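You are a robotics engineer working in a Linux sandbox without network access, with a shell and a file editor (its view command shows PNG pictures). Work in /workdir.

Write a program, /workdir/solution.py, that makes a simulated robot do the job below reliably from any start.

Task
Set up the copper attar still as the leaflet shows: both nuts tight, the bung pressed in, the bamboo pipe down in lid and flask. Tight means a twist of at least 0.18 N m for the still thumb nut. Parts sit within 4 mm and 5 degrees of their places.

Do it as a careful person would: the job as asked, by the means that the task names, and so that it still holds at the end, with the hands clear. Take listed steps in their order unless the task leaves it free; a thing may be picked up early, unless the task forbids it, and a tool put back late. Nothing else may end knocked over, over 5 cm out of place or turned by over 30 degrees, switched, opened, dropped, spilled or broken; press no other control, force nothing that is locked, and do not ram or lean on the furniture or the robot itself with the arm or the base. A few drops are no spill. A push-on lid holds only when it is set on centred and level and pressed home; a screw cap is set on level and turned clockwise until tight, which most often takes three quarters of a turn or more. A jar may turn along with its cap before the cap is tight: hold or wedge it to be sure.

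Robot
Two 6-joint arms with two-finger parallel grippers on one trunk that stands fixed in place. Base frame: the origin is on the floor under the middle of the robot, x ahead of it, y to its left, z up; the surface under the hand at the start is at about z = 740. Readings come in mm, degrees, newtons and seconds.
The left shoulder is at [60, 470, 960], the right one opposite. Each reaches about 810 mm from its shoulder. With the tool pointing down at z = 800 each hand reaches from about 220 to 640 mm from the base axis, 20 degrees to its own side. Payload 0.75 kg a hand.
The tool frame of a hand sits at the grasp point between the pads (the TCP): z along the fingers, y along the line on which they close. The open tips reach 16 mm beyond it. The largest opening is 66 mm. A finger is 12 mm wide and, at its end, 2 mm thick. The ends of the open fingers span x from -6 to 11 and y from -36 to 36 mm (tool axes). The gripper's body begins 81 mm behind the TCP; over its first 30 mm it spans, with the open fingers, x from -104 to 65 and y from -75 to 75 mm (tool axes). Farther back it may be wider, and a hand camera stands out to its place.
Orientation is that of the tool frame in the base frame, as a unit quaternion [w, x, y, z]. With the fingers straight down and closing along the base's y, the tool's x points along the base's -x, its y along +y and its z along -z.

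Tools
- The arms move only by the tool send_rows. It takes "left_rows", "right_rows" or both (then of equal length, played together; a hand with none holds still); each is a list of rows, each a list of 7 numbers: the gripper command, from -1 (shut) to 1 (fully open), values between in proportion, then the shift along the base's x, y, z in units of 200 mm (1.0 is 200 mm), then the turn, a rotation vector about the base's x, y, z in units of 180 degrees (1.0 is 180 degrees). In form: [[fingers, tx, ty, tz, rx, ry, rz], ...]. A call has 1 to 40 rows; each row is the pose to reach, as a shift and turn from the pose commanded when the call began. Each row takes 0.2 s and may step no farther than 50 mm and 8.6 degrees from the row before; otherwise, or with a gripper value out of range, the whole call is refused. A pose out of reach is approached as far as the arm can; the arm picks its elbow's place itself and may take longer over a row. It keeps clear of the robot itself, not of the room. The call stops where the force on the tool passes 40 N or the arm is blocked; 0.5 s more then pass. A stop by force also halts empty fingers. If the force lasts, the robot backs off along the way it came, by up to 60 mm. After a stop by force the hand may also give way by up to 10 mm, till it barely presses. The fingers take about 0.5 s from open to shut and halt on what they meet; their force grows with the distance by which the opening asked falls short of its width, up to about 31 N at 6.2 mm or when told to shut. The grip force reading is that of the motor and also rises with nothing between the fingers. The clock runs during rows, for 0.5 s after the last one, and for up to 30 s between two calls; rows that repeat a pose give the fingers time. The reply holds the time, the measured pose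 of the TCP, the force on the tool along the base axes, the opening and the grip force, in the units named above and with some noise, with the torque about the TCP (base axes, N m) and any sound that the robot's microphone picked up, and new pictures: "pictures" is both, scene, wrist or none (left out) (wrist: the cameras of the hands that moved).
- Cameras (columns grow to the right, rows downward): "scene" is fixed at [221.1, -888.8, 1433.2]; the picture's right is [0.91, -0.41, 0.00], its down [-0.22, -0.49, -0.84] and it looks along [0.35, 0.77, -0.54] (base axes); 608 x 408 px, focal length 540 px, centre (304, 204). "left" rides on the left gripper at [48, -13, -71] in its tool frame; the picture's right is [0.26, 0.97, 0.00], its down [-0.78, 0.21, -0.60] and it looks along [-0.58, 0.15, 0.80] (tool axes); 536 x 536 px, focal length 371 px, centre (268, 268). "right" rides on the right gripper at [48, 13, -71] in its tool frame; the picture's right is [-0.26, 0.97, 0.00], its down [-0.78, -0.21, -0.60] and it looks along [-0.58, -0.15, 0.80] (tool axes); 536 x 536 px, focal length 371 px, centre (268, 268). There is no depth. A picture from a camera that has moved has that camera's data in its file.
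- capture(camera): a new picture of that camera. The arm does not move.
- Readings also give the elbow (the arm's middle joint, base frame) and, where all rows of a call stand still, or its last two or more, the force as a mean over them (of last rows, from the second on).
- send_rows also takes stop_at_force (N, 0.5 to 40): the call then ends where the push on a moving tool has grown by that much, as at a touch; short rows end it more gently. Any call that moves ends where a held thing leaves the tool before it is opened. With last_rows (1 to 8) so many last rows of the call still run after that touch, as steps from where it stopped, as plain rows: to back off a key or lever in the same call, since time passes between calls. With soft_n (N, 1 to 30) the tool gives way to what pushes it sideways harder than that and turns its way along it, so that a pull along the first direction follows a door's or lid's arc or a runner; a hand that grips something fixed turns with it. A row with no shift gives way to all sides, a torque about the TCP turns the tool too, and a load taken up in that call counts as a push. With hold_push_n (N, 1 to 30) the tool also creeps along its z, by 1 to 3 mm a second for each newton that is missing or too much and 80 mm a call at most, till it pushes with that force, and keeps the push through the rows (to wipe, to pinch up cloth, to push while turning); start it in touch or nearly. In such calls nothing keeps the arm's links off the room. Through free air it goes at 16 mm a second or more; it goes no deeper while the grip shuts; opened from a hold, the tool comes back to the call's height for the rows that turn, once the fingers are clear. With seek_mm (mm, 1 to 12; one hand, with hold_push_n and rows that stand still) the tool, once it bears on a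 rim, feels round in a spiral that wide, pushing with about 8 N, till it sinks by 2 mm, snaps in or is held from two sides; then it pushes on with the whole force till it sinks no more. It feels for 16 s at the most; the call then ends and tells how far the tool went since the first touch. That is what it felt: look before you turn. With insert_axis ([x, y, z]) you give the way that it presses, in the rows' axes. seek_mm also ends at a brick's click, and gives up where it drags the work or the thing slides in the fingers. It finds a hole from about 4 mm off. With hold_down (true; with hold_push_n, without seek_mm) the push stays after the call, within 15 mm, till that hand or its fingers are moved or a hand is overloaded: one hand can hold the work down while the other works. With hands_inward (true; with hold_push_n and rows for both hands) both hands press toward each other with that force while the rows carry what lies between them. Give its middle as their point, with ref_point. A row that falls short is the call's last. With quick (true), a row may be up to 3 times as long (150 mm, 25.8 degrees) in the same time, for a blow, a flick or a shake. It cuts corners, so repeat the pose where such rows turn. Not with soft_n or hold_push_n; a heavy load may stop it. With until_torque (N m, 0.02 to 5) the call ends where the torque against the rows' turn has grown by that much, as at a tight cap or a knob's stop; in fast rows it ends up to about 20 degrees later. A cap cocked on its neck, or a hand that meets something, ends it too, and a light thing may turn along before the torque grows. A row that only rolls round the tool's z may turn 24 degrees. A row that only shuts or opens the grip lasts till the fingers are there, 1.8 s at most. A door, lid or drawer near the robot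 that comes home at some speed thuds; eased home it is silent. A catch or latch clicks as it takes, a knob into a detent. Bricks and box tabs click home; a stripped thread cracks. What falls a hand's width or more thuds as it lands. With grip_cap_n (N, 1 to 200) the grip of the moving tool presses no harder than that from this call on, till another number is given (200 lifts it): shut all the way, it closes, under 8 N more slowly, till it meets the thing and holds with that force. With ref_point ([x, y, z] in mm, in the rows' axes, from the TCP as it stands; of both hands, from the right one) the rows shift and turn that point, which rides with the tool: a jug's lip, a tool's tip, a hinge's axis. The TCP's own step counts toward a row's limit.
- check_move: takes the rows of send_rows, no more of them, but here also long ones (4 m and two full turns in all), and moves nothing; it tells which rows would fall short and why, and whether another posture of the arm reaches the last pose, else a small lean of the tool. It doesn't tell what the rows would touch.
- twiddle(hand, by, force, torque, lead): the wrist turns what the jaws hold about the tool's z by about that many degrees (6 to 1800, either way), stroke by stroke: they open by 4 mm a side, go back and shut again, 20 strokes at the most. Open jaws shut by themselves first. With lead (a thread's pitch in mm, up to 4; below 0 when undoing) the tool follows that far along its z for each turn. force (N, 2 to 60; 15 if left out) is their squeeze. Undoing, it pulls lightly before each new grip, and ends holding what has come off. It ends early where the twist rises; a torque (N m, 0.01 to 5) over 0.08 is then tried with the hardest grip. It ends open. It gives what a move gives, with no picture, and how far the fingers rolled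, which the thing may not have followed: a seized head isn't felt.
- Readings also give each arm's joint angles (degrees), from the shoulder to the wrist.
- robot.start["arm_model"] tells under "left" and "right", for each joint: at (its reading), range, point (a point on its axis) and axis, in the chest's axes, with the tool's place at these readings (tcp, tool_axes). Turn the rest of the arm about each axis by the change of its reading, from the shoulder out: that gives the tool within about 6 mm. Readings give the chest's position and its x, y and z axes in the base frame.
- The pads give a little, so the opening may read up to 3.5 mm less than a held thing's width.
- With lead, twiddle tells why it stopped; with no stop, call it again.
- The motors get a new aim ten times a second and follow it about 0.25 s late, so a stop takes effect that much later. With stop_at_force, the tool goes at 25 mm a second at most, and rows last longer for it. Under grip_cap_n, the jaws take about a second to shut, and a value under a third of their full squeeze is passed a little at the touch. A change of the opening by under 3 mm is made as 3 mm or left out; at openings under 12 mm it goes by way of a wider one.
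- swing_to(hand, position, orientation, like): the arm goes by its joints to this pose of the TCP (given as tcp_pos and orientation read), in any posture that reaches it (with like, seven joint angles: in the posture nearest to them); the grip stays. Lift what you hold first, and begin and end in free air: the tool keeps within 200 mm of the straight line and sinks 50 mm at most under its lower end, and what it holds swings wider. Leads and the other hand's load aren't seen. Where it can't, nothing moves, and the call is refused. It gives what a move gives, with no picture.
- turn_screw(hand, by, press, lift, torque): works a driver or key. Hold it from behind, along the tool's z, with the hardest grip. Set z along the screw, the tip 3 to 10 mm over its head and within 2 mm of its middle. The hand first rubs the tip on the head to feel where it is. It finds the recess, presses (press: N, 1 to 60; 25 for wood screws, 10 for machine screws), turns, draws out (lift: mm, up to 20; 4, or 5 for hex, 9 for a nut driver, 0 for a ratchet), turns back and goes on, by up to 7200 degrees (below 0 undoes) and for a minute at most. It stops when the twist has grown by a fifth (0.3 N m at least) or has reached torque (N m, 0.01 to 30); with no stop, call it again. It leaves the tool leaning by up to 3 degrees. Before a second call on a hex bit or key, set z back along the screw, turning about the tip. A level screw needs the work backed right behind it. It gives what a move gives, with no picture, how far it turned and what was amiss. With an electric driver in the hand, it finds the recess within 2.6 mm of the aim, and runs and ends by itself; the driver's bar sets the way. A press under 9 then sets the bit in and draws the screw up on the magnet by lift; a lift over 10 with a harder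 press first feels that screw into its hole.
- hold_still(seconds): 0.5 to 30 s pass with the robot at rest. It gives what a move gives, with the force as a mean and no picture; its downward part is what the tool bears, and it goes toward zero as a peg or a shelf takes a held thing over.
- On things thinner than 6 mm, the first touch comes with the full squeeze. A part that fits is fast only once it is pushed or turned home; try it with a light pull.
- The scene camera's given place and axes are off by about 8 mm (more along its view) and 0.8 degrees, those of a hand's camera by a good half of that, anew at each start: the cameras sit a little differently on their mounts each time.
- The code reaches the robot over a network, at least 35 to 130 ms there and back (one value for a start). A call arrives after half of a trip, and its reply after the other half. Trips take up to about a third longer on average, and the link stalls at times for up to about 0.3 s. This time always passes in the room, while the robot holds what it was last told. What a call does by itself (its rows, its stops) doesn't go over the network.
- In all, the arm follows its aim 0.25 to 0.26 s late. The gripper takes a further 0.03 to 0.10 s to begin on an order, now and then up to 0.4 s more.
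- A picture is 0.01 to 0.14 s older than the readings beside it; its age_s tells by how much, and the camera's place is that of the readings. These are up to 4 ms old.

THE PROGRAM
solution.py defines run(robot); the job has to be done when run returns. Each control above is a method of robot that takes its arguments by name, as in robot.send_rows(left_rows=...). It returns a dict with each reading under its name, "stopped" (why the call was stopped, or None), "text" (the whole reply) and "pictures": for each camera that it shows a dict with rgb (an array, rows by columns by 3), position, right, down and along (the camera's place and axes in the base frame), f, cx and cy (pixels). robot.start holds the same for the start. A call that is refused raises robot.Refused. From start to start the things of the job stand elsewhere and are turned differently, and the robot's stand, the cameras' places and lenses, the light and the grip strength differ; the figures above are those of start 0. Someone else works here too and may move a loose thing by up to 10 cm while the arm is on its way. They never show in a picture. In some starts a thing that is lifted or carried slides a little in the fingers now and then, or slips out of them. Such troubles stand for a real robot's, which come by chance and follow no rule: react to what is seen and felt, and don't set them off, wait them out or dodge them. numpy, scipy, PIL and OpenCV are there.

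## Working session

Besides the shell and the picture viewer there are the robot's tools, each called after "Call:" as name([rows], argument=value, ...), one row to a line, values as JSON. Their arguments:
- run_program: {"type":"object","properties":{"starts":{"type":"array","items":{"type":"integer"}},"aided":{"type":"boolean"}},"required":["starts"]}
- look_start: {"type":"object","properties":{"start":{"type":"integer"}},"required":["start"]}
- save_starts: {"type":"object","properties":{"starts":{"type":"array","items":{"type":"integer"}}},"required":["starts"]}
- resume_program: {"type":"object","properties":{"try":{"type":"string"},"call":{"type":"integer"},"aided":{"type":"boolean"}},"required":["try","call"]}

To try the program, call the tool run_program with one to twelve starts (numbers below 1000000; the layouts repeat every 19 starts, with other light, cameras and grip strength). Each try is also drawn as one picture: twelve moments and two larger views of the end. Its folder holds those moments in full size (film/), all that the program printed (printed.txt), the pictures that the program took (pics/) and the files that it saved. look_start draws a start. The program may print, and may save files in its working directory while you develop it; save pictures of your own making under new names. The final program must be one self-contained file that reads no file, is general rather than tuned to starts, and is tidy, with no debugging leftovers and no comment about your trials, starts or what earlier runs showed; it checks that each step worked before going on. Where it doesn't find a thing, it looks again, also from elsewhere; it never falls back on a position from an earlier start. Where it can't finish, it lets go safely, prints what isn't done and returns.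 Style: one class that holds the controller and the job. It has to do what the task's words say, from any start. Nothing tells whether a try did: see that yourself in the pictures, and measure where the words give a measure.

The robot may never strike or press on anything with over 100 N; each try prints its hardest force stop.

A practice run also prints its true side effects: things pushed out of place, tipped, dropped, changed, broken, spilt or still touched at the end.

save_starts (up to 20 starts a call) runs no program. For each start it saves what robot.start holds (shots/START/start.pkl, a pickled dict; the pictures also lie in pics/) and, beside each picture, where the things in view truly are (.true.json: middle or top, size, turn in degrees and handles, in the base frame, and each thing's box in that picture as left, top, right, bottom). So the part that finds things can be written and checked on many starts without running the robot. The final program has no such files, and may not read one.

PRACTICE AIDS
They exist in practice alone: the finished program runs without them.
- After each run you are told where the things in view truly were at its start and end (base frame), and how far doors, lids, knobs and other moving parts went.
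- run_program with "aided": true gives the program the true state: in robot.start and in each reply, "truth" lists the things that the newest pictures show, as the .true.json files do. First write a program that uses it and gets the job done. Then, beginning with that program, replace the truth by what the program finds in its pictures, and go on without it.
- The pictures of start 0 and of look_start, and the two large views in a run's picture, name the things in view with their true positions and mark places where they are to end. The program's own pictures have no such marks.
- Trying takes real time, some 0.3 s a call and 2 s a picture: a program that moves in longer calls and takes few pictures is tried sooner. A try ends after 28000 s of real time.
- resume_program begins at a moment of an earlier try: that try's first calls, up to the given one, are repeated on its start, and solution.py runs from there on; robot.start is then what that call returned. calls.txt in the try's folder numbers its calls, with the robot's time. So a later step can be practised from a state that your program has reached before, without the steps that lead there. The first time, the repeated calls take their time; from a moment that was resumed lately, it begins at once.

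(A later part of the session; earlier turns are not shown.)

```bash
cd /workdir; cat src/h_class_work.py
```

```text
    # ------------------------------------------------------------ planning

    def posture_costs(self, arm, maps, poses, stroke, opening):
        """How awkward each tool pose is, with a straight stroke upward from it (inf: impossible)."""
        joints, costs = self.solve(arm, poses), np.full(poses.shape[:-2], np.inf)
        room = np.minimum(joint_room(joints), joint_room(self.solve(arm, shift(z=stroke) @ poses)))
        tilt = lean(poses @ DOWN)
        able = (room > -1.5) & (tilt < 62)
        costs[able] = (tilt[able] / 22) ** 2 + crowding(maps, poses[able], arm.body, opening)
        costs[able] += 20 / (1 + np.maximum(room[able], 0)) + 40 * np.maximum(-room[able], 0)
        costs[able] += np.where(clearance(maps, forearm_points(poses[able], joints[able])) < 10, np.inf, 0)
        return costs

    def grasp_costs(self, name, maps, poses, stroke):
        """Posture costs of a part's grasps, by arm, grip, tilt and yaw."""
        return np.array([[self.posture_costs(arm, maps, tools, stroke, hold.opening)
                          for tools, hold in zip(poses, grips_of(name))] for arm in self.arms])

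    def seat_pose(self, name):
        under = SEATS[name].base
        base = self.things[under].pose if under in self.built else self.seat_pose(under)
        if name == "flask":
            base = shift(*(base - self.things["stove"].pose)[:3, 3]) @ self.things["stove"].pose
        if name == "pipe":
            span = (base[:3, 3] - apply(self.things["lid"].pose, 50 * UP)) * (1, 1, 0)
            base = shift(*base[:3, 3] - span / 2) @ turn(Z, np.degrees(np.arctan2(span[Y], span[X])))
        return base @ SEATS[name].at

    def free_spots(self, name, maps):
        """Places on the table with room to set a part down, spread over what the arms reach."""
        if name == "pipe":
            return [self.things["rack"].pose @ shift(z=STANDS_AT[name][0])] if "rack" in self.things else []
        room = CELL * cv2.distanceTransform(np.uint8((self.outlying < 16) & (maps[0] < TABLE + 1)), cv2.DIST_L2, 5)
        needed = length(shape_of(name).points[:, :2]).max() + 10
        spots = []
        for x, y in itertools.product((230, 390), range(-560, 560, 160)):
            block_of = np.stack(np.meshgrid(x + np.arange(0, 160, 8), y + np.arange(0, 160, 8)), axis=-1).reshape(-1, 2)
            spare = np.minimum(room[map_cells(block_of)], block_of[:, X] - 190) - needed
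            if spare.max() > 0:
                spots.append(shift(*block_of[np.minimum(spare, 50).argmax()], TABLE))
        return spots

    def lying_spots(self, name, maps):
        """Poses on free table in which a part lies as it does now, turned this way and that."""
        thing = self.things[name]
        grid = itertools.product((280, 400, 520), range(-480, 481, 120), range(0, 360, 45))
        poses = np.array([shift(x, y, TABLE) @ turn(Z, yaw) for x, y, yaw in grid]) @ resting(thing.shape, thing.pose)
        cells = map_cells(carried(poses, thing.shape.points))
        return poses[((self.outlying[cells] < 16) & (maps[-1][cells] < TABLE + 1)).all(axis=1)]

    def plan(self, name, aside=False, change=None):
        """Chooses arm and grasp for taking a part to its seat, or to a spot from where that works better.

        With a change, the part is only to be moved by that much where it is.
        """
        thing, maps = self.things[name], self.free_room(name)
        if not thing.shape.period:
            level = np.cross(UP, thing.pose[:3, Z]) @ thing.pose[:3, :3]
            thing.pose = thing.pose @ turn(Z, np.degrees(np.arctan2(level[Y], level[X])))
        grasps, own = grasps_of(name)
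        own += sum(5 * (abs(lean(grasps @ DOWN) - tilt) < 8) for tilt in self.failed_tilts[name])
        period = thing.shape.period
        picking = own + self.grasp_costs(name, maps, thing.pose @ grasps, 40)
        if change is None:
            seated = shift(z=SEATS[name].short) @ self.seat_pose(name)
            placing = best_by_symmetry(self.grasp_costs(name, maps, seated @ grasps, SEATS[name].top + HOVER), period)
        else:
            placing = self.grasp_costs(name, self.free_room(name, *self.built), change @ thing.pose @ grasps, 40)
        placing[:, [hold.rake != 0 for hold in grips_of(name)]] = np.inf
        options = [] if aside else [(picking + placing, None)]
        if aside or change is None and (picking + placing).min() > picking.min() + placing.min() + 5:
            for spot in self.free_spots(name, maps):
                there = self.grasp_costs(name, maps, spot @ grasps, 40)
                for yaw in range(0, period % 360 or 1, 10):
                    turned_there = np.roll(there, -yaw // 10, axis=-1)
                    onward = (own + turned_there + placing).min() - own.min() + 4
                    options.append((picking + best_by_symmetry(turned_there, period) + onward, spot @ turn(Z, yaw)))
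        if period and lean(thing.pose) > 30 and all(costs.min() > picking.min() + 100 for costs, _ in options):
            for spot in self.lying_spots(name, maps):
                there = self.grasp_costs(name, maps, spot @ grasps, 40)
                options.append((picking + there + (own + there + placing).min(), spot))
        costs, spot = min(options, key=lambda option: option[0].min(), default=(picking + np.inf, None))
        choice = np.unravel_index(costs.argmin(), costs.shape)
        plans = [Record(arm=self.arms[choice[0]], hold=grips_of(name)[choice[1]],
                        grasp=grasps[choice[1:]], source=thing.pose, spot=spot, cost=costs.min())]
        if not period and lean(thing.pose) > 30 and costs.min() > RIGHTING_COST:
            plans += self.righting_plans(name, maps)
        best = min(plans, key=lambda plan: plan.cost)
        if np.isinf(best.cost):
            raise RuntimeError(f"no grasp takes the {name} to its place")
        return best

    def righting_plans(self, name, maps):
        """Grasps on a round part that has fallen over, each with a spot to set it down as nearly upright as may be."""
        thing, with_it, plans = self.things[name], self.free_room(), []
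        attitudes = np.array([resting(thing.shape, turn(X, slant) @ turn(Z, spin * side))
                              for slant in range(0, 130, 15) for spin in (60, 90, 120) for side in BOTH])
        spots = np.reshape([spot @ turn(Z, yaw) @ attitudes
                            for spot in self.free_spots(name, maps) for yaw in range(0, 360, 30)], (-1, 4, 4))
        for arm, hold, tilt in itertools.product(self.arms, grips_of(name), range(0, 360, 10)):
            deeper = shift(z=4.5 * (name == "flask"))  # its weight swings it round in the fingers
            grasps = turn(Z, GRIP_YAWS) @ hold.at @ shift(z=2.5) @ turn(Y, tilt) @ HANGING @ deeper
            picking = hold.cost + self.posture_costs(arm, with_it, thing.pose @ grasps, 40, hold.opening)
            if len(spots) and not hold.rake and np.isfinite(picking.min()):
                there = self.posture_costs(arm, maps, spots @ grasps[0], 40, hold.opening) + 0.6 * lean(spots)
                plans.append(Record(arm=arm, hold=hold, grasp=grasps[picking.argmin()], source=thing.pose,
                                    spot=spots[there.argmin()], cost=RIGHTING_COST + picking.min() + there.min()))
        return plans

    # ------------------------------------------------------------ handling

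    def confirm(self, arm, name):
        """Looks at a part from where the hand is, and corrects its place unless other things hide it."""
        view, before = self.photograph(arm), self.things[name].pose
        if self.best_pose([view], name, [before], SLIDING, (10, 6, 4)) < SEEN:
            self.things[name].pose = before
            if self.edges_in(view, name).count > 30:
                raise RuntimeError(f"the {name} isn't where it was")

    def way_in(self, name, plan):
        """Where the fingers come down for a grasp: in front of the mouth, if a vessel lies on its side."""
        pose = self.things[name].pose
        return pose @ shift(z=plan.hold.inside * (lean(pose) > 30)) @ plan.grasp

    def approach(self, name, plan):
        plan.arm.plan, plan.arm.opening = plan, 66
        self.travel(plan.arm, shift(z=40) @ self.way_in(name, plan))
        self.confirm(plan.arm, name)

    def take_hold(self, name, plan):
        arm = plan.arm
        self.approach(name, plan)
        arm.opening = plan.hold.opening
        self.lower(arm, self.way_in(name, plan), 6, FINGERTIPS, 2)
        self.confirm(arm, name)
        self.straddle(arm, self.things[name].pose @ plan.grasp, 0.8)
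        self.set_fingers(arm, plan.hold.width + 3)
        self.set_fingers(arm, 0)
        self.check_grip(arm, name, plan.hold)
        in_hand = inverse(self.tool(arm)) @ self.things[name].pose
        centring = plan.hold.rake - apply(in_hand @ plan.grasp, FINGERTIPS)[:, Y].mean()
        arm.held, arm.in_hand = name, shift(y=centring) @ in_hand

    def pick(self, name, plan):
        self.take_hold(name, plan)
        self.rise(plan.arm, 40, 5)
        self.check_grip(plan.arm, name, plan.hold)

    def check_grip(self, arm, name, hold):
        if abs(self.reading(arm, "finger_gap") + 1.5 - hold.width) > 4.5:
            raise RuntimeError(f"the {name} isn't in the fingers")

    def let_go(self, arm, opening=0.0):
        gap = self.reading(arm, "finger_gap")
        arm.held = None
        self.set_fingers(arm, gap + 4)
        self.set_fingers(arm, max(opening, gap + 10))
        self.rise(arm, 50)

    def stack(self, name, without=None):
        """A part, with those that shift along with it."""
        mates = [part for stack in STACKS if name in stack for part in stack]
        return [name] + [part for part in mates if part in self.built and part not in (name, without)]

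    def track(self, views, name, spread):
        """Sees where a part of the closed pot is now; the others have slid along with it."""
        before = self.things[name].pose
        score = self.refit(views, [name], spread)
        moved = (self.things[name].pose - before)[:2, 3]
        if score < SEEN + 0.1 or length(moved) > 3 * spread[X]:
            self.things[name].pose = before
            raise RuntimeError(f"the {name} isn't where it was")
        for part in {*self.stack("pot"), "lid"} - {name}:
            self.things[part].pose = shift(*moved) @ self.things[part].pose

    def follow_lid(self):
        """Takes the closed pot's pose from its lid, which shows far better."""
        pot = self.things["pot"].pose
        moved = facing_like(self.things["lid"].pose @ inverse(SEATS["lid"].at), pot) @ inverse(pot)
        for name in self.stack("pot"):
            self.things[name].pose = moved @ self.things[name].pose
        self.things["ring"].pose = self.seat_pose("ring")

    def fit_base(self, views, name):
        """Sees where the things are that a part goes onto."""
        if name in (*NUTS, "pipe"):
            self.track(views, "lid", NUDGED)
            self.follow_lid()
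        self.refit(views, self.stack(SEATS[name].base, name), NUDGED / 4 if name in NUTS else NUDGED)

    def measure(self, arm, at_seat=True):
        """Sees, with each camera at hand, where the held part and what it goes onto truly are."""
        views = [self.photograph(each) for each in self.arms if not each.parked]
        name, tool = arm.held, self.tool(arm)
        if at_seat:
            self.fit_base(views, name)
        pads = tool @ shift(*FINGERTIPS.mean(axis=0))
        if self.refit(views, [name], IN_FINGERS, pads) < SEEN + (0.15 if name in NUTS else -0.1):
            self.see_swivel(arm, views, pads)
            raise RuntimeError(f"the {name} isn't in the fingers as it was taken")
        arm.in_hand = inverse(tool) @ self.things[name].pose

    def see_swivel(self, arm, views, pads):
        """Looks for the held part at every angle to which it may have swung between the pads."""
        thing, tool, fits = self.things[arm.held], self.tool(arm), [(0, arm.in_hand)]
        for angle in range(-120, 121, 30):
            thing.pose = pads @ turn(Y, angle) @ inverse(pads) @ tool @ arm.in_hand
            score = self.refit(views, [arm.held], IN_FINGERS, pads)
            shown = sum(self.edges_in(view, arm.held).count for view in views)
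            fits.append(((score - SEEN - 0.15) * shown, inverse(tool) @ thing.pose))
        arm.in_hand = max(fits, key=lambda fit: fit[0])[1]
        thing.pose = tool @ arm.in_hand

    def handiest(self, arm, goal, stroke, opening):
        """Of the turns that leave the held part the same at its goal, the one that suits the arm and tips it least."""
        spins = turn(Z, np.arange(0, 360, shape_of(arm.held).period or 5))
        maps = self.free_room(arm.held)
        poses = goal @ spins @ inverse(arm.in_hand)
        costs = np.min([self.posture_costs(arm, maps, shift(z=short) @ poses, stroke, opening) + 5 * short
                        for short in (0, 2, 4)], axis=0)
        if np.isinf(costs.min()):
            raise RuntimeError(f"the {arm.held} sits too awkwardly in the fingers")
        midway = np.array([self.tool(arm, (arm.aim + joints) / 2) for joints in self.solve(arm, poses)])
        return spins[(costs + (lean(midway @ arm.in_hand) / 25) ** 2).argmin()]

    def set_down(self, arm, spot):
        name, opening = arm.held, arm.plan.hold.opening
        spot = spot @ self.handiest(arm, spot, HOVER, opening)
        tool = spot @ inverse(arm.in_hand)
        self.travel(arm, shift(z=HOVER + 10) @ tool)
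        self.check_grip(arm, name, arm.plan.hold)
        self.lower(arm, tool, 3, FINGERTIPS, 3)
        self.lower(arm, tool, -5, FINGERTIPS)
        self.let_go(arm, opening)
        self.things[name].pose = spot

    def near_seat(self, name):
        if "stove" not in self.things or SEATS[name].base not in self.built:
            return False
        sideways, height, _ = self.misfit(name)
        return sideways < 6 and -SEATS[name].sunk - 5 < height < SEATS[name].gate - 2

    def misfit(self, name):
        """How far a part is from its seat: sideways, in height, and by its lean."""
        offset = inverse(self.seat_pose(name)) @ self.things[name].pose
        keys = SEATS[name].keys
        sideways = length((apply(offset, keys)[:, None] - keys)[..., :2]).min(axis=1).max()
        return sideways, (apply(offset, keys) - keys)[:, Z].mean(), lean(offset)

    def sits(self, name, short=0.0, within=3.5):
        sideways, height, slant = self.misfit(name)
        DEBUG and print("  misfit %.1f z%.1f t%.1f" % (sideways, height, slant))
        return sideways < within and -3 - SEATS[name].sunk < height < short + 2.5 and slant < 4.5

    def put_in(self, name, plan):
        """Threads the held part into its seat, and keeps hold of it till it is seen to be there.

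        The other hand's camera watches, from a new side for each try.
        """
        arm, place = plan.arm, SEATS[name]
        hover, spin, views = place.top + HOVER, None, []

        def goal():
            return self.seat_pose(name) @ spin @ inverse(arm.in_hand)

        def in_reach():
            heights = place.short, place.gate
            return spin is not None and all(self.reaches(arm, shift(z=height) @ goal(), 8) for height in heights)

        def down_to(height, *precision):
            return self.lower(arm, goal(), height, apply(arm.in_hand, place.keys), *precision)

        for _ in range(6):
            if not in_reach():
                spin = self.handiest(arm, shift(z=place.short) @ self.seat_pose(name), hover, plan.hold.opening)
                self.travel(arm, shift(z=hover) @ goal())
                self.check_grip(arm, name, plan.hold)
                views = self.look_at(name, [Record(arm=arm, joints=arm.aim), *views[1:]], elevation=25)
            self.measure(arm)
            if not in_reach():
                continue
            if place.play < 2:
                down_to(place.gate + 9, 1.5, 6)
                self.measure(arm)
            height = down_to(place.gate + 2.5, 0.4 * place.play, 2.5, place.gate - 1)
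            if height < place.gate + 4.5:
                height = down_to(place.short, 1.2 if place.play > 1 or place.short else np.inf)
            if name in NUTS and height > place.proud + 2.5:
                self.feel_for_hole(arm)
            self.check_grip(arm, name, plan.hold)
            self.measure(arm)
            if self.sits(name, max(place.proud, place.short)):
                return
            self.rise(arm, hover - self.misfit(name)[1] + 4, 5)
            spin = None
        raise RuntimeError(f"the {name} doesn't go into its seat")

    def inspect(self, name, proud):
        """Looks at a part that has been let go; tells whether it is in its seat."""
        views = self.look_at(name, [self.photograph(arm) for arm in self.arms if not arm.parked])
        if name == "lid":
            self.track(views, name, NUDGED)
        self.fit_base(views, name)
        score = self.refit(views, [name], IN_SEAT)
        return self.sits(name, proud) and score > SEEN

    def stroke_for(self, name, lowest):
        """The arm and the grasps, in turning order, that make the best stroke on a nut at this place.

        The fingers' flanks keep well clear of the spout, since rubbing on it feels like a tight nut.
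        """
        maps, options = self.free_room(name), []
        flanks = np.array([point for point in finger_points(NUT_OPENING - 6) if point[Z] < 0])
        for arm, tilt, skew in itertools.product(self.arms, np.arange(-45, 46, 2.5), (0, -10, 10, -15, 15, -20, 20)):
            slanted = shift(z=10.5 - skew ** 2 / 300) @ turn(X, skew) @ turn(Y, -tilt) @ HANGING
            grasps = turn(Z, -np.arange(0, 360, STROKE_STEP)) @ slanted
            poses = shift(*lowest) @ grasps
            costs = self.posture_costs(arm, maps, poses, 5, NUT_OPENING) + abs(tilt) / 5 + skew ** 2 / 20
            able = np.isfinite(costs)
            costs[able] += 2 * crowding(maps, poses[able], flanks, NUT_OPENING)
            joints = self.solve(arm, poses)
            costs[abs(joints - np.roll(joints, 1, axis=0)).max(axis=1) > 3 * STROKE_STEP] = np.inf
            for first in np.flatnonzero(np.isfinite(costs)):
                order = (first + np.arange(280 // STROKE_STEP)) % len(costs)
                total = np.maximum.accumulate(costs[order])[1:] + 800 / STROKE_STEP / np.arange(1, len(order))
                options.append((total.min(), arm, grasps[order[:total.argmin() + 2]]))
        cost, *choice = min(options, key=lambda option: option[0], default=[np.inf])
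        if np.isinf(cost):
            raise RuntimeError(f"no hand can turn the {name}")
        return choice

    def clearest(self, arm, name, poses):
        """The first of the tool poses from which the lid hides least of a nut."""
        points = apply(self.things[name].pose, 1.3 * shape_of(name).points[::5])
        sights = ((pose @ arm.mount)[:3, 3] - points for pose in poses)
        hidden = [first_hit(self.things["lid"], points, unit(sight)) < length(sight) for sight in sights]
        return np.sum(hidden, axis=1).argmin()

    def screw(self, name, turns):
        """Turns a nut clockwise, stroke by stroke, till it has had so many turns in all or is tight.

        Once it has got on, it ends early where the fingers slip off or the pot slides out of their reach.
        """
        nut, thread = self.things[name], self.threads[name]
        arm, stroke = self.stroke_for(name, nut.pose[:3, 3] - UP * max(self.misfit(name)[1], 0))

        def poses():
            return shift(*nut.pose[:3, 3]) @ stroke

        def swing_back(first, last):
            self.follow(arm, [arm.aim, *self.solve(arm, poses()[steps_between(first, last)])])

        at = watch = self.clearest(arm, name, poses())
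        arm.opening, seen_at, begun = 44, -1.0, thread.turns
        self.travel(arm, shift(z=25) @ poses()[watch])
        self.track([self.photograph(arm)], name, ON_STUD)
        self.lower(arm, poses()[watch], 1, FINGERTIPS, 1.8)
        while thread.turns < turns and not self.is_tight(name):
            if thread.turns > min(seen_at + 0.4, FEWEST_TURNS):
                swing_back(at, watch)
                self.track([self.photograph(arm)], name, ON_STUD)
                at, seen_at = watch, thread.turns
                if thread.turns > begun and joint_room(self.solve(arm, poses())).min() < -1.9:
                    break
            if at:
                swing_back(at, 0)
            try:
                self.straddle(arm, shift(z=1) @ poses()[0], 1.8)
                at = self.turn_once(arm, name, poses()[:2 + int(360 * (turns - thread.turns) / STROKE_STEP)])
            except RuntimeError:
                DEBUG and print(" SLIP", self.robot.n)
                if thread.turns == begun:
                    raise
                break
            DEBUG and print(" end#%d %.2f" % (self.robot.n, thread.turns), np.round(self.tool(arm)[:3, 3] - poses()[at][:3, 3], 1), self.reading(arm, "finger_gap"), np.round(nut.pose[:3, 3], 1))
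            arm.opening = NUT_OPENING + max(0, 10 - lean(stroke[0] @ DOWN) / 3)
        self.let_go(arm, arm.opening)

    def turn_once(self, arm, name, poses):
        """Grips a nut and turns it through the poses, feeling its twist; tells at which pose it ended.

        The twist is the torque reading, less what that showed while the nut ran freely. A nut that
        resists works its way out of the fingers, so the stroke ends there for a new grip. A twist
        that sets in only in mid-stroke may be the hand rubbing, and counts only after ample turns.
        """
        thread, path, at, twist = self.threads[name], self.solve(arm, poses), 0, 0.0
        while at < len(path) - 1 and twist < 0.75 * TIGHT:
            piece = path[at + 1:at + (4 if thread.turns > EASY_TURNS else 13)]
            trying = thread.turns > (AMPLE_TURNS if at else FEWEST_TURNS)
            arm.opening = NUT_SQUEEZE
            self.follow(arm, [arm.aim] * (1 + trying) + list(piece), rest=0)
            self.check_grip(arm, name, GRIPS["nut"][0])
            at += len(piece)
            thread.turns += len(piece) * STROKE_STEP / 360
            thread.torques.append(self.reading(arm, "torque")[Z])
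            twist = thread.torques[-1] - np.median(thread.torques)
            if trying:
                thread.excess += max(twist - TIGHT, 0)
            DEBUG and print(" %.2f" % thread.torques[-1], end="")
        return at

    def is_tight(self, name):
        """Whether a nut that is down has borne more than the twist asked for: once by far, or time and again."""
        return self.threads[name].excess > 0.6 * TIGHT

    def on_stove(self, name):
        """Where a part stands along and across the stove."""
        return (inverse(self.things["stove"].pose) @ self.things[name].pose)[:2, 3]

    def see_pot(self):
        """Sees where the closed pot and its spout are on the stove: it can slide on its lugs and rock about them."""
        views = self.look_at("pot", [], 2, 35)
        for name in ("ring", "lid"):
            self.things[name].pose = self.seat_pose(name)
        self.refit(views, ["stove"], NUDGED)
        self.refit(views, ["lid", "pot", "ring"], ROCKED, self.things["pot"].pose @ shift(*LUGS.mean(axis=0)))
        self.refit(views, ["lid"], NUDGED)
        self.follow_lid()
        for name in self.stack("pot")[1:]:
            self.things[name].pose = self.seat_pose(name)
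        for name in NUTS:
            self.refit(views, [name], ON_STUD)
        return np.mean([self.on_stove(name) for name in NUTS], axis=0), self.on_stove("lid")

    def see_receiver(self):
        """Sees where spout, tub and flask stand on the stove."""
        for name in ("tub", "flask", "bung"):
            self.things[name].pose = self.seat_pose(name)
        views = self.look_at("flask", self.look_at("lid", [], 1, 50, 60), 2, 45, 30)
        for names in (["stove"], ["lid"], ["tub"], self.stack("flask")):
            if self.refit(views, names, NUDGED) < SEEN + 0.1 and self.refit(views, names, 2 * IN_SEAT) < SEEN:
                raise RuntimeError(f"the {names[0]} isn't where it was")
        return [self.on_stove(name) for name in ("lid", "tub", "flask")]

    def nudge(self, name, change, lift, keys=np.zeros((1, 3))):
        """Lifts a part a little in its seat and changes its pose, with its key points on a straight way.

        Where it doesn't come down again, it is taken back towards where it was.
        """
        plan = self.plan(name, change=change)
        arm = plan.arm
        self.take_hold(name, plan)
        start, keys = self.tool(arm), apply(arm.in_hand, keys)
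        middle = shift(*keys.mean(axis=0))
        ends = start @ middle, change @ start @ middle
        if lift:
            self.lower(arm, start, lift, keys, 2.5, lift - 1.5)
            way = shift(z=lift) @ self.between(*ends, 6) @ inverse(middle)
            self.follow(arm, self.solve(arm, way) + arm.aim - self.solve(arm, shift(z=lift) @ start))
        for share, height in ((1, lift), (0.5, 2 * lift), (0, 2 * lift)):
            goal = partway(*ends, share) @ inverse(middle)
            if lift:
                self.lower(arm, goal, height, keys, 1.2)
            if self.lower(arm, goal, 0, keys, 0.6) < 3:
                break
        self.let_go(arm, plan.hold.opening)

    def along_stove(self, way):
        return shift(*self.things["stove"].pose[:2, :2] @ way)
```

View /workdir/runs/065_start224/film.png

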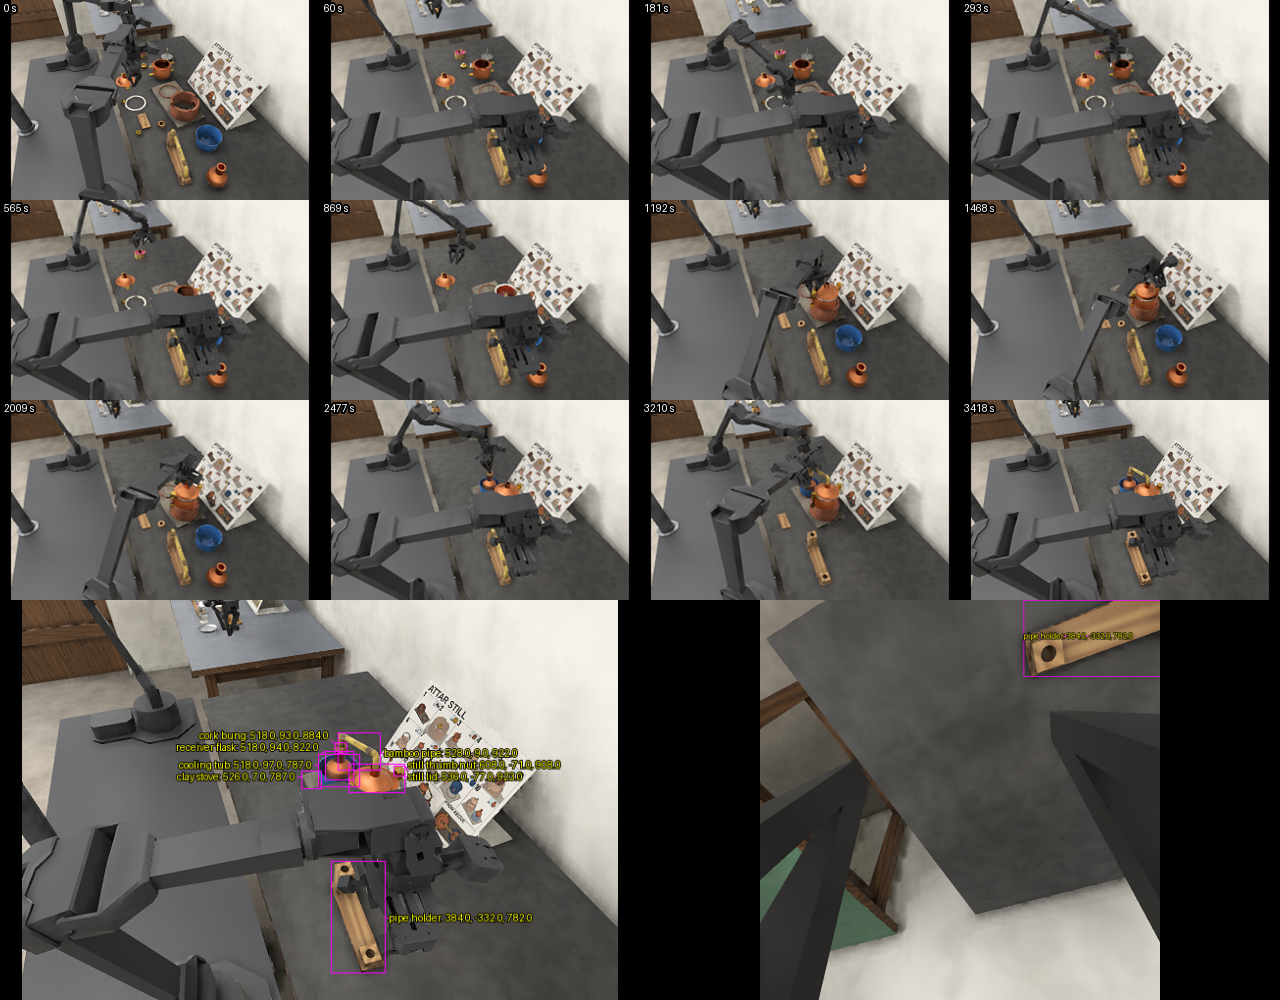

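```bash
cd /workdir; cat src/g_class_see.py; sed -n '/^# -.*arm/,$p' src/a_math.py
```

```text
    # ------------------------------------------------------------ seeing

    def photograph(self, arm):
        picture = self.robot.capture(camera=arm.name)["pictures"][arm.name]
        if arm.mount is None:
            arm.mount = arm.nominal = inverse(self.read_pose(arm)) @ camera_pose(picture)
        joints = joint_angles(arm.side, camera_pose(picture) @ inverse(arm.nominal))
        view = Record(arm=arm, joints=joints, gap=self.reading(arm, "finger_gap"), rgb=picture["rgb"],
                      lens=np.array([picture["f"], picture["cx"] - 0.5, picture["cy"] - 0.5]),
                      blinds=self.limbs(self.other(arm)), distances={})
        if arm.grey is not None:
            self.develop(view)
        return view

    @staticmethod
    def develop(view):
        """Adds what the searches work on; the colour flags are 0 where the fingers hide the scene."""
        view.image = cv2.GaussianBlur(16 * np.sqrt(view.rgb.astype(np.float32)), (0, 0), 0.7)
        view.flags = colour_flags(view.rgb, view.arm.grey) * ~finger_mask(view.arm.mount, view)

    def camera(self, view):
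        return self.tool(view.arm, view.joints) @ view.arm.mount

    def calibrate_camera(self, arm):
        """Finds how the camera sits on the hand, from the fingers against the wall."""
        fits = []
        for place in FACING_WALL:
            self.travel(arm, reach_pose(arm.side, *place))
            views = []
            for opening in (20, 43, 66):
                self.set_fingers(arm, opening)
                views.append(self.photograph(arm))
            fits.append(fit_mount(views, arm.mount))
            if fits[-1][1] > 0.85:
                break
        arm.mount = max(fits, key=lambda fit: fit[1])[0]
        arm.lens, arm.window = views[-1].lens, np.uint8(~finger_mask(arm.mount, views[-1]))

    def survey(self, arm, aside=0):
        """Pictures of the arm's half of the table, from many sides."""
        views = []
        for swing, *place in SURVEY:
            pose = reach_pose(arm.side, swing + aside, *place)[None]
            if self.hand_clearance(arm, self.free_room(), pose, self.solve(arm, pose))[0] == MARGINS[-1]:
                arm.opening = 66
                self.travel(arm, pose[0])
                views.append(self.photograph(arm))
        return views

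    def edges_in(self, view, name, border=-4):
        """The points of a thing's outline that a picture should show, a few pixels apart."""
        thing, camera = self.things[name], self.camera(view)
        eye, turned_by = camera[:3, 3], thing.pose[:3, :3].T
        points, tangents, outward, colours, rim = outline(thing.shape, apply(inverse(thing.pose), eye))
        points = apply(thing.pose, points)
        local = apply(inverse(camera), points)
        pixels, scale = project(view.lens, local), view.lens[0] / np.maximum(local[:, Z], 1)
        use = (local[:, Z] > 20) & (abs(pixels - view.lens[1:]) < view.lens[1:] + border).all(axis=1)
        use = np.flatnonzero(use & (np.arange(len(use)) * 0.618 % 1 < scale * EDGE_STEP / 2.5))
        if border < 0 and len(use):
            use = use[sample(view.flags, pixels[use, None])[:, 0] > 0]
        for other in (*self.things.values(), *view.blinds):
            to_eye = eye - points[use]
            use = use[first_hit(other, points[use], unit(to_eye)) > length(to_eye)]
        normals = edge_normals(view.lens, local[use], tangents[use] @ turned_by @ camera[:3, :3])
        inward = -(normals * local[use, :2]).sum(axis=1) / local[use, Z]
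        slopes = np.c_[normals, inward] @ camera[:3, :3].T * scale[use, None]
        sign = np.where((slopes * (outward[use] @ turned_by)).sum(axis=1) < 0, -1, 1)[:, None]
        return Record(points=points[use], pixels=pixels[use], normals=normals * sign, slopes=slopes * sign,
                      colours=colours[use], rim=rim[use], scale=scale[use], count=len(use))

    def match(self, view, name, reach):
        """How far the picture's edges lie from a thing's outline, and the weight of each finding."""
        seen = self.edges_in(view, name, reach if reach > 10 else -4)
        if seen.count < 8:
            return seen, np.zeros(seen.count), np.zeros(seen.count)
        if reach > 10:
            moved, score = best_shift(view.flags, seen, reach)
            return seen, seen.normals @ moved, np.full(seen.count, max(score - 0.2, 0) / seen.count)
        offsets, found = find_edges(view.image, seen.pixels, seen.normals, reach, 5, view.flags, seen.colours)
        return seen, offsets, found * np.where(seen.rim, 1, 0.5) / (2 + 0.5 * seen.scale ** 2)

    def agreement(self, views, *names):
        """The share of the things' outlines that the pictures show where they should be."""
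        agreeing, total = 0, 5
        for view, name in itertools.product(views, names):
            seen, offsets, weights = self.match(view, name, 4)
            worth = np.where(seen.rim, 1, 0.3)
            agreeing += worth[(weights > 0) & (abs(offsets) < 0.8 + 0.5 * seen.scale)].sum()
            total += worth.sum()
        return agreeing / total

    def group(self, names, spread, frame=None):
        """Things that a fit moves as one, by about this spread along and round the frame's axes."""
        first = self.things[names[0]]
        if frame is None:
            frame = shift(*apply(first.pose, first.shape.middle))
            spread = spread * (1, 1, 1, 1, 1, first.shape.period > 0 or lean(first.pose) > 15)
        return Record(names=names, spread=np.array(spread, float), frame=frame)

    def fit(self, views, groups, reaches, calibrate=False):
        """Moves groups of things, and if asked the arms' errors, till outlines lie on the pictures' edges."""
        spread = np.concatenate([ARM_ERROR_SPREAD * calibrate] * 2 + [group.spread for group in groups])
        state = np.zeros(len(spread))
        state[:36] = np.concatenate([arm.error / ARM_ERROR_SPREAD for arm in self.arms])
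        for reach in reaches:
            rows = []
            for view, (k, group) in itertools.product(views, enumerate(groups)):
                arm, first = view.arm, 18 * (view.arm.side < 0)
                screws = np.vstack([joint_screws(arm.side, view.joints + arm.error[:6]),
                                    frame_screws(shift(*shoulder(arm.side))),
                                    frame_screws(self.tool(arm, view.joints))])
                for name in group.names:
                    seen, offsets, weights = self.match(view, name, reach)
                    pull = np.c_[seen.slopes, np.cross(seen.points, seen.slopes)]
                    slopes = np.zeros((seen.count, len(spread)))
                    slopes[:, first:first + 18] = -pull @ screws.T
                    slopes[:, 36 + 6 * k:42 + 6 * k] = pull @ frame_screws(group.frame).T
                    rows.append((slopes * spread, offsets, weights))
            step = robust_step(*map(np.concatenate, zip(*rows)), state, max(0.6, reach / 5))
            state += step
            step *= spread
            for arm, change in zip(self.arms, step[:36].reshape(2, 18)):
                arm.error = arm.error + change
                arm.foot, arm.tip = about(shoulder(arm.side), motion(arm.error[6:12])), motion(arm.error[12:])
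            for group, change in zip(groups, step[36:].reshape(-1, 6)):
                moved = group.frame @ motion(change) @ inverse(group.frame)
                group.frame = moved @ group.frame
                for name in group.names:
                    self.things[name].pose = moved @ self.things[name].pose

    def strays(self, view, name, poses, limit):
        """For each of many poses, how far a thing's outline strays from the picture's edges."""
        seen = self.edges_in(view, name)
        if seen.count < 8:
            return 0
        use = np.arange(0, seen.count, 1 + seen.count // 160)
        own = apply(inverse(self.things[name].pose), seen.points[use])
        pixels = project(view.lens, carried(inverse(self.camera(view)) @ poses, own))
        column, row = np.clip(pixels + 0.5, 0, len(view.rgb) - 1).astype(int).transpose(2, 0, 1)
        facing = np.round(np.arctan2(*seen.normals[use].T[::-1]) * 8 / np.pi).astype(int) % 8
        apart = np.zeros(row.shape)
        for colours in set(seen.colours[use]):
            if colours not in view.distances:
                view.distances[colours] = edge_distances(view, colours)
            those = seen.colours[use] == colours
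            apart[:, those] = view.distances[colours][facing[those], row[:, those], column[:, those]]
        costs = np.where(sample(view.flags, pixels) > 0, np.minimum(apart / (1.5 + limit * seen.scale[use]), 1), 0.7)
        return costs @ np.where(seen.rim[use], 1, 0.5)

    def hunt(self, views, group):
        """Searches widely round a group's pose, in ever narrower rounds of random trials."""
        chance, kept = np.random.default_rng(0), np.zeros((30, 6))
        starts = {name: self.things[name].pose for name in group.names}
        for width in 0.65 ** np.arange(8):
            trials = np.vstack([kept, np.repeat(kept, 80, axis=0) + chance.normal(size=(2400, 6)) * width])
            moves = np.tile(SAME, (len(trials), 1, 1))
            moves[:, :3, 3] = trials[:, :3] * group.spread[:3]
            moves[:, :3, :3] = Rotation.from_rotvec(trials[:, 3:] * group.spread[3:], degrees=True).as_matrix()
            moves = group.frame @ moves @ inverse(group.frame)
            costs = length(trials) + sum(self.strays(view, name, moves @ starts[name], 6 * width)
                                         for view in views for name in starts)
            kept = trials[np.argsort(costs)[:30]]
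            for name, start in starts.items():
                self.things[name].pose = moves[costs.argmin()] @ start

    def refit(self, views, names, spread, frame=None):
        """Fits things that have probably stayed put, but may have moved as one; tells how well they then show."""
        def place(poses):
            for name, pose in zip(names, poses):
                self.things[name].pose = pose

        starts, results = [self.things[name].pose for name in names], []
        for freedom in (0.1, 1, 3):
            place(starts)
            if freedom >= 1:
                self.hunt(views, self.group(names, spread * freedom, frame))
            self.fit(views, [self.group(names, spread * 0.15, frame)], (4, 3, 3))
            results.append((self.agreement(views, *names) - 0.03 * min(freedom, 2),
                            [self.things[name].pose for name in names]))
            score, poses = max(results, key=lambda result: result[0])
            if freedom >= 1 and score > SURE - 0.1:
                break
        DEBUG and print("  " + names[0], [round(float(r[0]), 2) for r in results], end="")
        place(poses)
        return score

    def suppose(self, name, pose):
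        self.things[name] = Record(shape=shape_of(name), pose=pose)

    def likely_poses(self, views, name, attitudes, count):
        """Where on the table the pictures' colours fit a thing's ground plan, in any of the attitudes."""
        shape, layers = shape_of(name), {}
        cameras = [inverse(self.camera(view)) for view in views]
        yaws = turn(Z, np.arange(0, shape.period or 1, 5))
        poses = [yaw @ attitude for attitude in attitudes for yaw in yaws]
        best, which = np.zeros(VOTE_CELLS, np.float32), np.zeros(VOTE_CELLS, int)
        for k, pose in enumerate(poses):
            score = np.zeros(VOTE_CELLS, np.float32)
            marks = plan_marks(shape, pose)
            for colour, height, inside, outside in marks:
                if (colour, height) not in layers:
                    layers[colour, height] = colour_layer(views, cameras, colour, TABLE + height)
                for (i, j), add in ((inside, np.add), (outside, np.subtract)):
                    add(score, layers[colour, height][i:i + VOTE_CELLS[0], j:j + VOTE_CELLS[1]], out=score)
            score /= len(marks)
            which[score > best] = k
            best = np.maximum(best, score)
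        peaks = np.argwhere((best == cv2.dilate(best, np.ones((9, 9), np.uint8))) & (best > 0.06))
        peaks = sorted(peaks, key=lambda peak: -best[tuple(peak)])[:count]
        return [shift(*VOTE_CORNER + VOTE_CELL * peak, TABLE) @ poses[which[tuple(peak)]] for peak in peaks]

    def find_landmark(self, views, name):
        """A rough place for a large thing, from pictures whose cameras may be degrees off."""
        guesses = []
        for view in views[::2]:
            guesses += [pose for pose in self.likely_poses([view], name, [SAME], 1)
                        if all(length(difference(pose, guess)) > 40 for guess in guesses)]

        def support(pose):
            self.suppose(name, pose)
            scores = (best_shift(view.flags, self.edges_in(view, name, 50), 50)[1] for view in views)
            return 0 if self.overlaps(name, 0.5) else sum(score ** 2 for score in scores)

        if guesses:
            self.suppose(name, max(guesses, key=support))

    def overlaps(self, name, share):
        """Whether a thing's middle is nearer to another's than this share of their sizes."""
        thing = self.things[name]
        return any(length((apply(other.pose, other.shape.middle) - apply(thing.pose, thing.shape.middle))[:2])
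                   < share * 2 * min(other.shape.radius, thing.shape.radius)
                   for other in self.things.values() if other is not thing)

    def calibrate_arms(self, views):
        """Finds the joints' true zeros, as those with which all pictures agree on the landmarks."""
        for arm in self.arms:
            own = [view for view in views if view.arm is arm]
            table = [(x, y, TABLE) for x in range(260, 640, 12) for y in range(-560, 561, 12)]
            greys = np.vstack([sample(view.rgb * ~finger_mask(arm.mount, view)[..., None],
                                      project(view.lens, apply(inverse(self.camera(view)), table))[None])[0]
                               for view in own])
            arm.grey = table_grey(greys[greys.min(axis=1) > 0])
            for view in own:
                self.develop(view)
        for name in LANDMARKS:
            self.find_landmark(views, name)
        self.fit(views, [self.group([name], SLIDING) for name in self.things], (60, 30, 14, 8, 5), calibrate=True)

    def gaps_under(self, name):
        """How far a part's lower points are above what is under them."""
        cloud = apply(self.things[name].pose, shape_of(name).points)
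        feet = cloud[cloud[:, Z] <= np.percentile(cloud[:, Z], 40)]
        return np.min([feet[:, Z] - TABLE] + [first_hit(thing, feet + 9 * UP, np.broadcast_to(PLUMB, feet.shape)) - 9
                                              for other, thing in self.things.items() if other != name], axis=0)

    def credibility(self, views, name):
        """Less than 1 where a loose part would rest on nothing, lack its colour, or be the other nut."""
< truncated lines 259-270 >
...   unrest = max(gaps.min(), -np.percentile(gaps, 15))
        return np.interp(unrest, (2.5, 7), (1, 0.5)) * np.interp(np.mean(tinted), (0.15, 0.35), (0.5, 1))

    def best_pose(self, views, name, guesses, spread, reaches, enough=1.0):
        """Fits a thing from each guess and keeps the best; tells how well that agrees with the pictures."""
        best, best_pose = 0.0, None
        for guess in guesses:
            self.suppose(name, guess)
            before, score = -1.0, 0.25
            while score > before + 0.05:
                self.fit(views, [self.group([name], spread)], reaches)
                before, score = score, self.agreement(views, name)
                if score > SURE:
                    break
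            score *= self.credibility(views, name)
            if best_pose is None or score > best:
                best, best_pose = score, self.things[name].pose
            if best > enough:
                break
        if best_pose is not None:
            self.suppose(name, best_pose)
        return best

    def best_views(self, views, name):
        return sorted(views, key=lambda view: -self.edges_in(view, name).count)[:4]

    def lying_poses(self, views, name, spots):
        """The ways in which a part may lie close to any of these poses, the likeliest first, going by edges."""
        shape, found = shape_of(name), []
        steps = np.linspace(-0.7, 0.7, 17) * shape.radius
        shifts = np.array([shift(x, y) for x in steps for y in steps])
        for spot in spots:
            self.suppose(name, spot)
            showing = self.best_views(views, name)
            place = shift(*apply(spot, shape.middle)[:2], apply(spot, shape.points)[:, Z].min())
            for yaw, attitude in itertools.product(range(0, shape.period or 1, 10), tipped_attitudes(shape)):
                self.suppose(name, place @ turn(Z, yaw) @ attitude)
                poses = shifts @ self.things[name].pose
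                costs = np.zeros(len(poses))
                for view in showing:
                    costs += self.strays(view, name, poses, shape.radius / 10)
                found.append((costs.min() - np.median(costs), poses[costs.argmin()]))
        return [pose for _, pose in sorted(found, key=lambda pair: pair[0])]

    def find_attitude(self, views, name):
        """Tries a nut every way up, where it lies; tells how well the best way shows, and the best other one."""
        thing, views = self.things[name], self.best_views(views, name)
        tips = [SAME, turn(Y, 180)] + [turn(Z, yaw) @ turn(Y, tilt) for tilt in (47, 95) for yaw in range(0, 360, 20)]
        for _ in range(2):
            knob, fits = apply(self.things[name].pose, KNOB), []
            for tip in tips:
                score = self.best_pose(views, name, [shift(*knob) @ tip @ shift(*-KNOB)], TUMBLING, (12, 7, 5, 3))
                fits.append((score, self.things[name].pose))
            score, best = max(fits, key=lambda fit: fit[0] + 0.04 * (lean(fit[1]) < 20))
            self.suppose(name, best)
            if length(apply(best, KNOB) - knob) < 3:
                break
        rival = max(other * (lean(inverse(best) @ pose) > 30) for other, pose in fits)
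        if lean(best) < 20:
            upright = shift(*apply(best, thing.shape.middle) - thing.shape.middle)
            score = self.best_pose(views, name, [upright], SLIDING + PERCHED, (4, 3))
        return score, rival

    def find(self, views, name, fallen=False):
        """Searches the pictures for a thing anywhere on the table; tells whether it was found."""
        self.things.pop(name, None)
        heights, shape, results = self.free_room()[0], shape_of(name), [(0.0, SAME)]

        def has_room(pose):
            cloud = apply(pose, shape.points)
            return (self.outlying[map_cells(cloud)].min() < 80 and cloud[:, Z].min() > TABLE - 8
                    and (cloud[:, Z] < heights[map_cells(cloud)] - 5).mean() < 0.3)

        def places(attitudes, count):
            return list(filter(has_room, self.likely_poses(views, name, attitudes, 200)))[:count]

        def attempt(guesses, spread, reaches):
            for guess in guesses:
                score = self.best_pose(views, name, [guess], spread, reaches)
                if name in NUTS and score > 0.2:
                    score = self.find_attitude(views, name)[0]
                results.append((score * (1 if has_room(self.things[name].pose) else 0.6), self.things[name].pose))
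                if results[-1][0] > SURE + 0.1 * (name == "pipe"):  # its bar alone may agree, with the legs astray
                    return True
            return False

        flips = turn(Z, [0, 180] if shape.period == 360 else [0])
        standing = places([shift(z=z) for z in STANDS_AT.get(name, (0,))], 4 if name in NUTS else 8)
        upright = [pose @ flip for pose in standing for flip in flips]
        if not attempt(upright, SLIDING + PERCHED * (name in NUTS), (8, 4)) and fallen:
            spots = [spot for height in (0, PLATE)
                     for spot in places([shift(z=height) @ pose for pose in (SAME, *tipped_attitudes(shape))], 4)]
            anywhere = []
            if name == "sieve":  # tilted steel mirrors the table, so its colour doesn't tell where it is
                anywhere = [shift(x, y, TABLE) for x in range(190, 830, 70) for y in range(-665, 666, 70)]
            lying = filter(has_room, self.lying_poses(views, name, [*spots, *filter(has_room, anywhere)]))
            attempt([*itertools.islice(lying, 12), *spots], TUMBLING, (10, 7, 4))
        score, pose = max(results, key=lambda result: result[0])
        self.suppose(name, pose @ about(shape.middle, DOWN) if name == "ring" and lean(pose) > 90 else pose)
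        if score < SEEN:
            del self.things[name]
        return score >= SEEN

    def viewpoints(self, arm, name, taken, elevation, farther):
        """Tool poses from which the arm can look at a thing, and how much each would show."""
        thing = self.things[name]
        middle = apply(thing.pose, thing.shape.middle)
        ahead = middle - shoulder(arm.side)
        facing = shift(*middle) @ turn(Z, np.degrees(np.arctan2(ahead[Y], ahead[X])))
        poses = np.array([facing @ turn(X, roll) @ turn(Y, -tilt) @ turn(Z, yaw) @ DOWN
                          @ shift(*-apply(arm.mount, np.multiply(sight, distance + farther + thing.shape.radius)))
                          for roll in (-20, 0, 20) for tilt in (-20, 0, 15, 30, 45)
                          for yaw in (-150, -100, -60, -30, 0, 30, 60, 100, 150)
                          for distance in (120, 170, 260) for sight in (UP, (0, -0.28, 0.96))])
        joints = self.solve(arm, poses)
        poses, joints = poses[joint_room(joints) > 0], joints[joint_room(joints) > 0]
        if not len(poses):
            return []
        eyes = (poses @ arm.mount)[:, :3, 3]
        points = apply(thing.pose, thing.shape.points[::1 + len(thing.shape.points) // 60])
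        rays = unit(eyes[:, None] - points).reshape(-1, 3)
        shown = sample(arm.window, project(arm.lens, carried(inverse(poses @ arm.mount), points))).ravel() > 0
        for other in (*self.things.values(), *self.limbs(self.other(arm))):
            if other is not thing:
                shown &= np.isinf(first_hit(other, np.tile(points, (len(eyes), 1)), rays))
        directions = unit(eyes - middle)
        worth = shown.reshape(len(eyes), len(points)).mean(axis=1) - length(eyes - middle) / 700
        worth -= abs(directions[:, Z] - np.sin(np.radians(elevation))) + abs(joints - arm.aim).max(axis=1) / 1000
        for view in taken:
            worth -= 0.5 * np.maximum(0, 1 - length(directions - unit(self.camera(view)[:3, 3] - middle)) / 0.9)
        maps = self.free_room(beside=self.other(arm) if self.other(arm).held else None)
        clear = self.hand_clearance(arm, maps, poses, joints) == MARGINS[-1]
        return [(value, arm, pose) for value, pose in zip(worth[clear], poses[clear])]

    def look_at(self, name, views, count=1, elevation=55, farther=0):
        """Adds close pictures of a thing's place, each from a new side."""
        for _ in range(count):
            choices = [choice for arm in self.arms if not arm.held
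                       for choice in self.viewpoints(arm, name, views, elevation, farther)]
            if choices:
                _, arm, pose = max(choices, key=lambda choice: choice[0] - 0.1 * choice[1].parked)
                arm.opening = 66
                self.travel(arm, pose)
                views = views + [self.photograph(arm)]
        return views

    def take_stock(self):
        """Calibrates cameras and arms, and finds everything on the table."""
        views = []
        for arm in self.arms:
            self.swing(arm, self.solve(arm, reach_pose(arm.side, *PARKED)))
        for arm in reversed(self.arms):
            self.calibrate_camera(arm)
            views += self.survey(arm)
        self.calibrate_arms(views)
        self.things = {}
        for name in [name for name in SHAPES if name != "nut"]:
            self.find(views, name)
        self.fit(views, [self.group([name], SLIDING) for name in self.things], (6, 4, 3), calibrate=True)
        for name in NUTS:
            self.find(views, name)
        missing = [name for name in ("stove", *SEATS) if name not in self.things]
        if missing:
            views += [view for arm in self.arms for view in self.survey(arm, 14)]
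            for name in missing:
                self.find(views, name, fallen=name in SEATS)
        if "stove" not in self.things:
            raise RuntimeError("the stove isn't to be seen")
        self.outlying = distance_from([thing for name, thing in self.things.items() if name != "leaflet"])

    def look_closely(self, name):
        """Checks a thing's pose from two sides, or more while a nut's is in doubt; tells whether it is there."""
        views = self.look_at(name, [], 2, 40)
        if name not in NUTS or self.near_seat(name):
            score = self.refit(views, [name], IN_SEAT) * self.credibility(views, name)
            if shape_of(name).period == 180:  # its round body agrees at any turn, its ears only at one
                spun = self.things[name].pose @ turn(Z, np.arange(0, 180, 4))
                score = self.best_pose(views, name, spun, IN_SEAT / 2, (8, 4))
            return score > SEEN + 0.1
        score, rival = self.find_attitude(views, name)
        for elevation in (65, 35):
            if SEEN < score < rival + 0.1:
                views = self.look_at(name, views, 1, elevation)
                score, rival = self.find_attitude(views, name)
        DEBUG and print("  attitude %.2f rival %.2f views %d" % (score, rival, len(views)), np.round(self.things[name].pose[:3, 2], 2))
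        return score > SEEN + 0.1

    def locate(self, name):
        """Finds a part again: where it was last or straight under that, then round about, then on the whole table."""
        if name in self.things:
            fall = self.gaps_under(name).min()
            if fall > 6 and not self.near_seat(name):
                self.things[name].pose = shift(z=-fall) @ self.things[name].pose
            if self.look_closely(name):
                return
            if self.find(self.look_at(name, [], 3, 70, 150), name, fallen=True) and self.look_closely(name):
                return
        self.searches += 1
        views = [view for arm in self.arms for view in self.survey(arm, 17 * self.searches % 29 - 10)]
        if not (self.find(views, name, fallen=True) and self.look_closely(name)):
            self.things.pop(name, None)
            raise RuntimeError(f"the {name} isn't to be seen")


# ---------------------------------------------------------------- the arms

DOWN = turn(Y, 180)
JOINT_AXES = (Z, Y, Y, Z, Y, Z)
UPPER_ARM, ELBOW_OFFSET, FOREARM, HAND = 300.0, 60.0, 300.0, 199.7
LINKS = (SAME, shift(ELBOW_OFFSET, 0, UPPER_ARM), shift(z=FOREARM), SAME, shift(z=HAND), SAME)
JOINT_LOW = np.array([-170, -100, 27, -165, 14, -170])
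JOINT_HIGH = np.array([170, 69, 172, 165, 123, 170])
JOINT_STIFFNESS = np.array([750, 4600, 3960, 1360, 650, 180.0])  # N mm a degree
MOST_TRIM = np.array([4, 3, 4, 5, 5, 5])
# How far the readings may be off: the joints' zeros, the arm's foot, the fingers on the wrist.
ARM_ERROR_SPREAD = np.array([1, 1, 1, 3, 3, 3, 4, 4, 1.5, 0.6, 0.6, 0.1, 0.4, 0.3, 0.5, 0.1, 0.2, 0.1])


def shoulder(side):
    return np.array([60.0, 470.0 * side, 960.0])


def joint_frames(side, joints):
    """The frames of the six joints, then that of the tool."""
    frames = [shift(*shoulder(side))]
    for axis, angle, link in zip(JOINT_AXES, joints, LINKS):
        frames.append(frames[-1] @ turn(axis, angle) @ link)
    return frames


def tool_pose(side, joints):
    return joint_frames(side, joints)[-1]


def frame_screws(frame):
    """The motions, as seen at the base's origin, for a mm along and a degree round a frame's axes."""
    axes = frame[:3, :3].T
    return np.vstack([np.c_[axes, 0 * axes], np.radians(np.c_[np.cross(frame[:3, 3], axes), axes])])


def joint_screws(side, joints):
    frames = zip(joint_frames(side, joints), JOINT_AXES)
    return np.array([frame_screws(frame)[3 + axis] for frame, axis in frames])


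def joint_angles(side, pose, least_elbow=0.0):
    """Elbow-up joint angles for tool poses; beyond reach, the arm falls short along its own length."""
    wrist = pose[..., :3, 3] - HAND * pose[..., :3, 2] - shoulder(side)
    upper = np.hypot(UPPER_ARM, ELBOW_OFFSET)
    kink = np.arctan2(ELBOW_OFFSET, UPPER_ARM)
    cosine = (length(wrist) ** 2 - upper ** 2 - FOREARM ** 2) / (2 * upper * FOREARM)
    bend = np.maximum(np.arccos(np.clip(cosine, -1, 1)), np.radians(least_elbow) - kink)
    pitch = np.arctan2(length(wrist[..., :2]), wrist[..., 2]) - kink
    pitch = pitch - np.arctan2(FOREARM * np.sin(bend), upper + FOREARM * np.cos(bend))
    arm = np.degrees([np.arctan2(wrist[..., 1], wrist[..., 0]), pitch, bend + kink])
    rest = turn(Y, -arm[1] - arm[2]) @ turn(Z, -arm[0]) @ pose
    twist = np.degrees(np.arctan2(rest[..., 1, 2], rest[..., 0, 2]))
    roll = np.degrees(np.arctan2(rest[..., 2, 1], -rest[..., 2, 0]))
    return np.stack([*arm, twist, lean(rest), roll], axis=-1)


def servo_lag(joints):
    """How far each joint sags under the arm's weight, and how far friction holds it back."""
    lever = np.sin(np.radians([joints[1] + 11.3, joints[1] + joints[2], sum(joints[[1, 2, 4]])]))
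    sag = np.array([0, lever @ (0.93, 1.08, 0.42) - 0.5, 0.63, 0, 0.3 * lever[2], 0])
    return sag, np.array([0.25, 0.44 + 0.46 * lever[0], min(0.5, joints[2] / 130), 0.15, 0.15, 0.4])


def reach_pose(side, swing, radius, height, tilt, yaw):
    """A tool pose in the arm's own terms: swung inward, tilted outward, turned about itself."""
    base = shift(*shoulder(side)[:2]) @ turn(Z, -side * swing) @ shift(radius, 0, height)
    return base @ turn(Y, -tilt) @ turn(Z, side * yaw) @ DOWN
```

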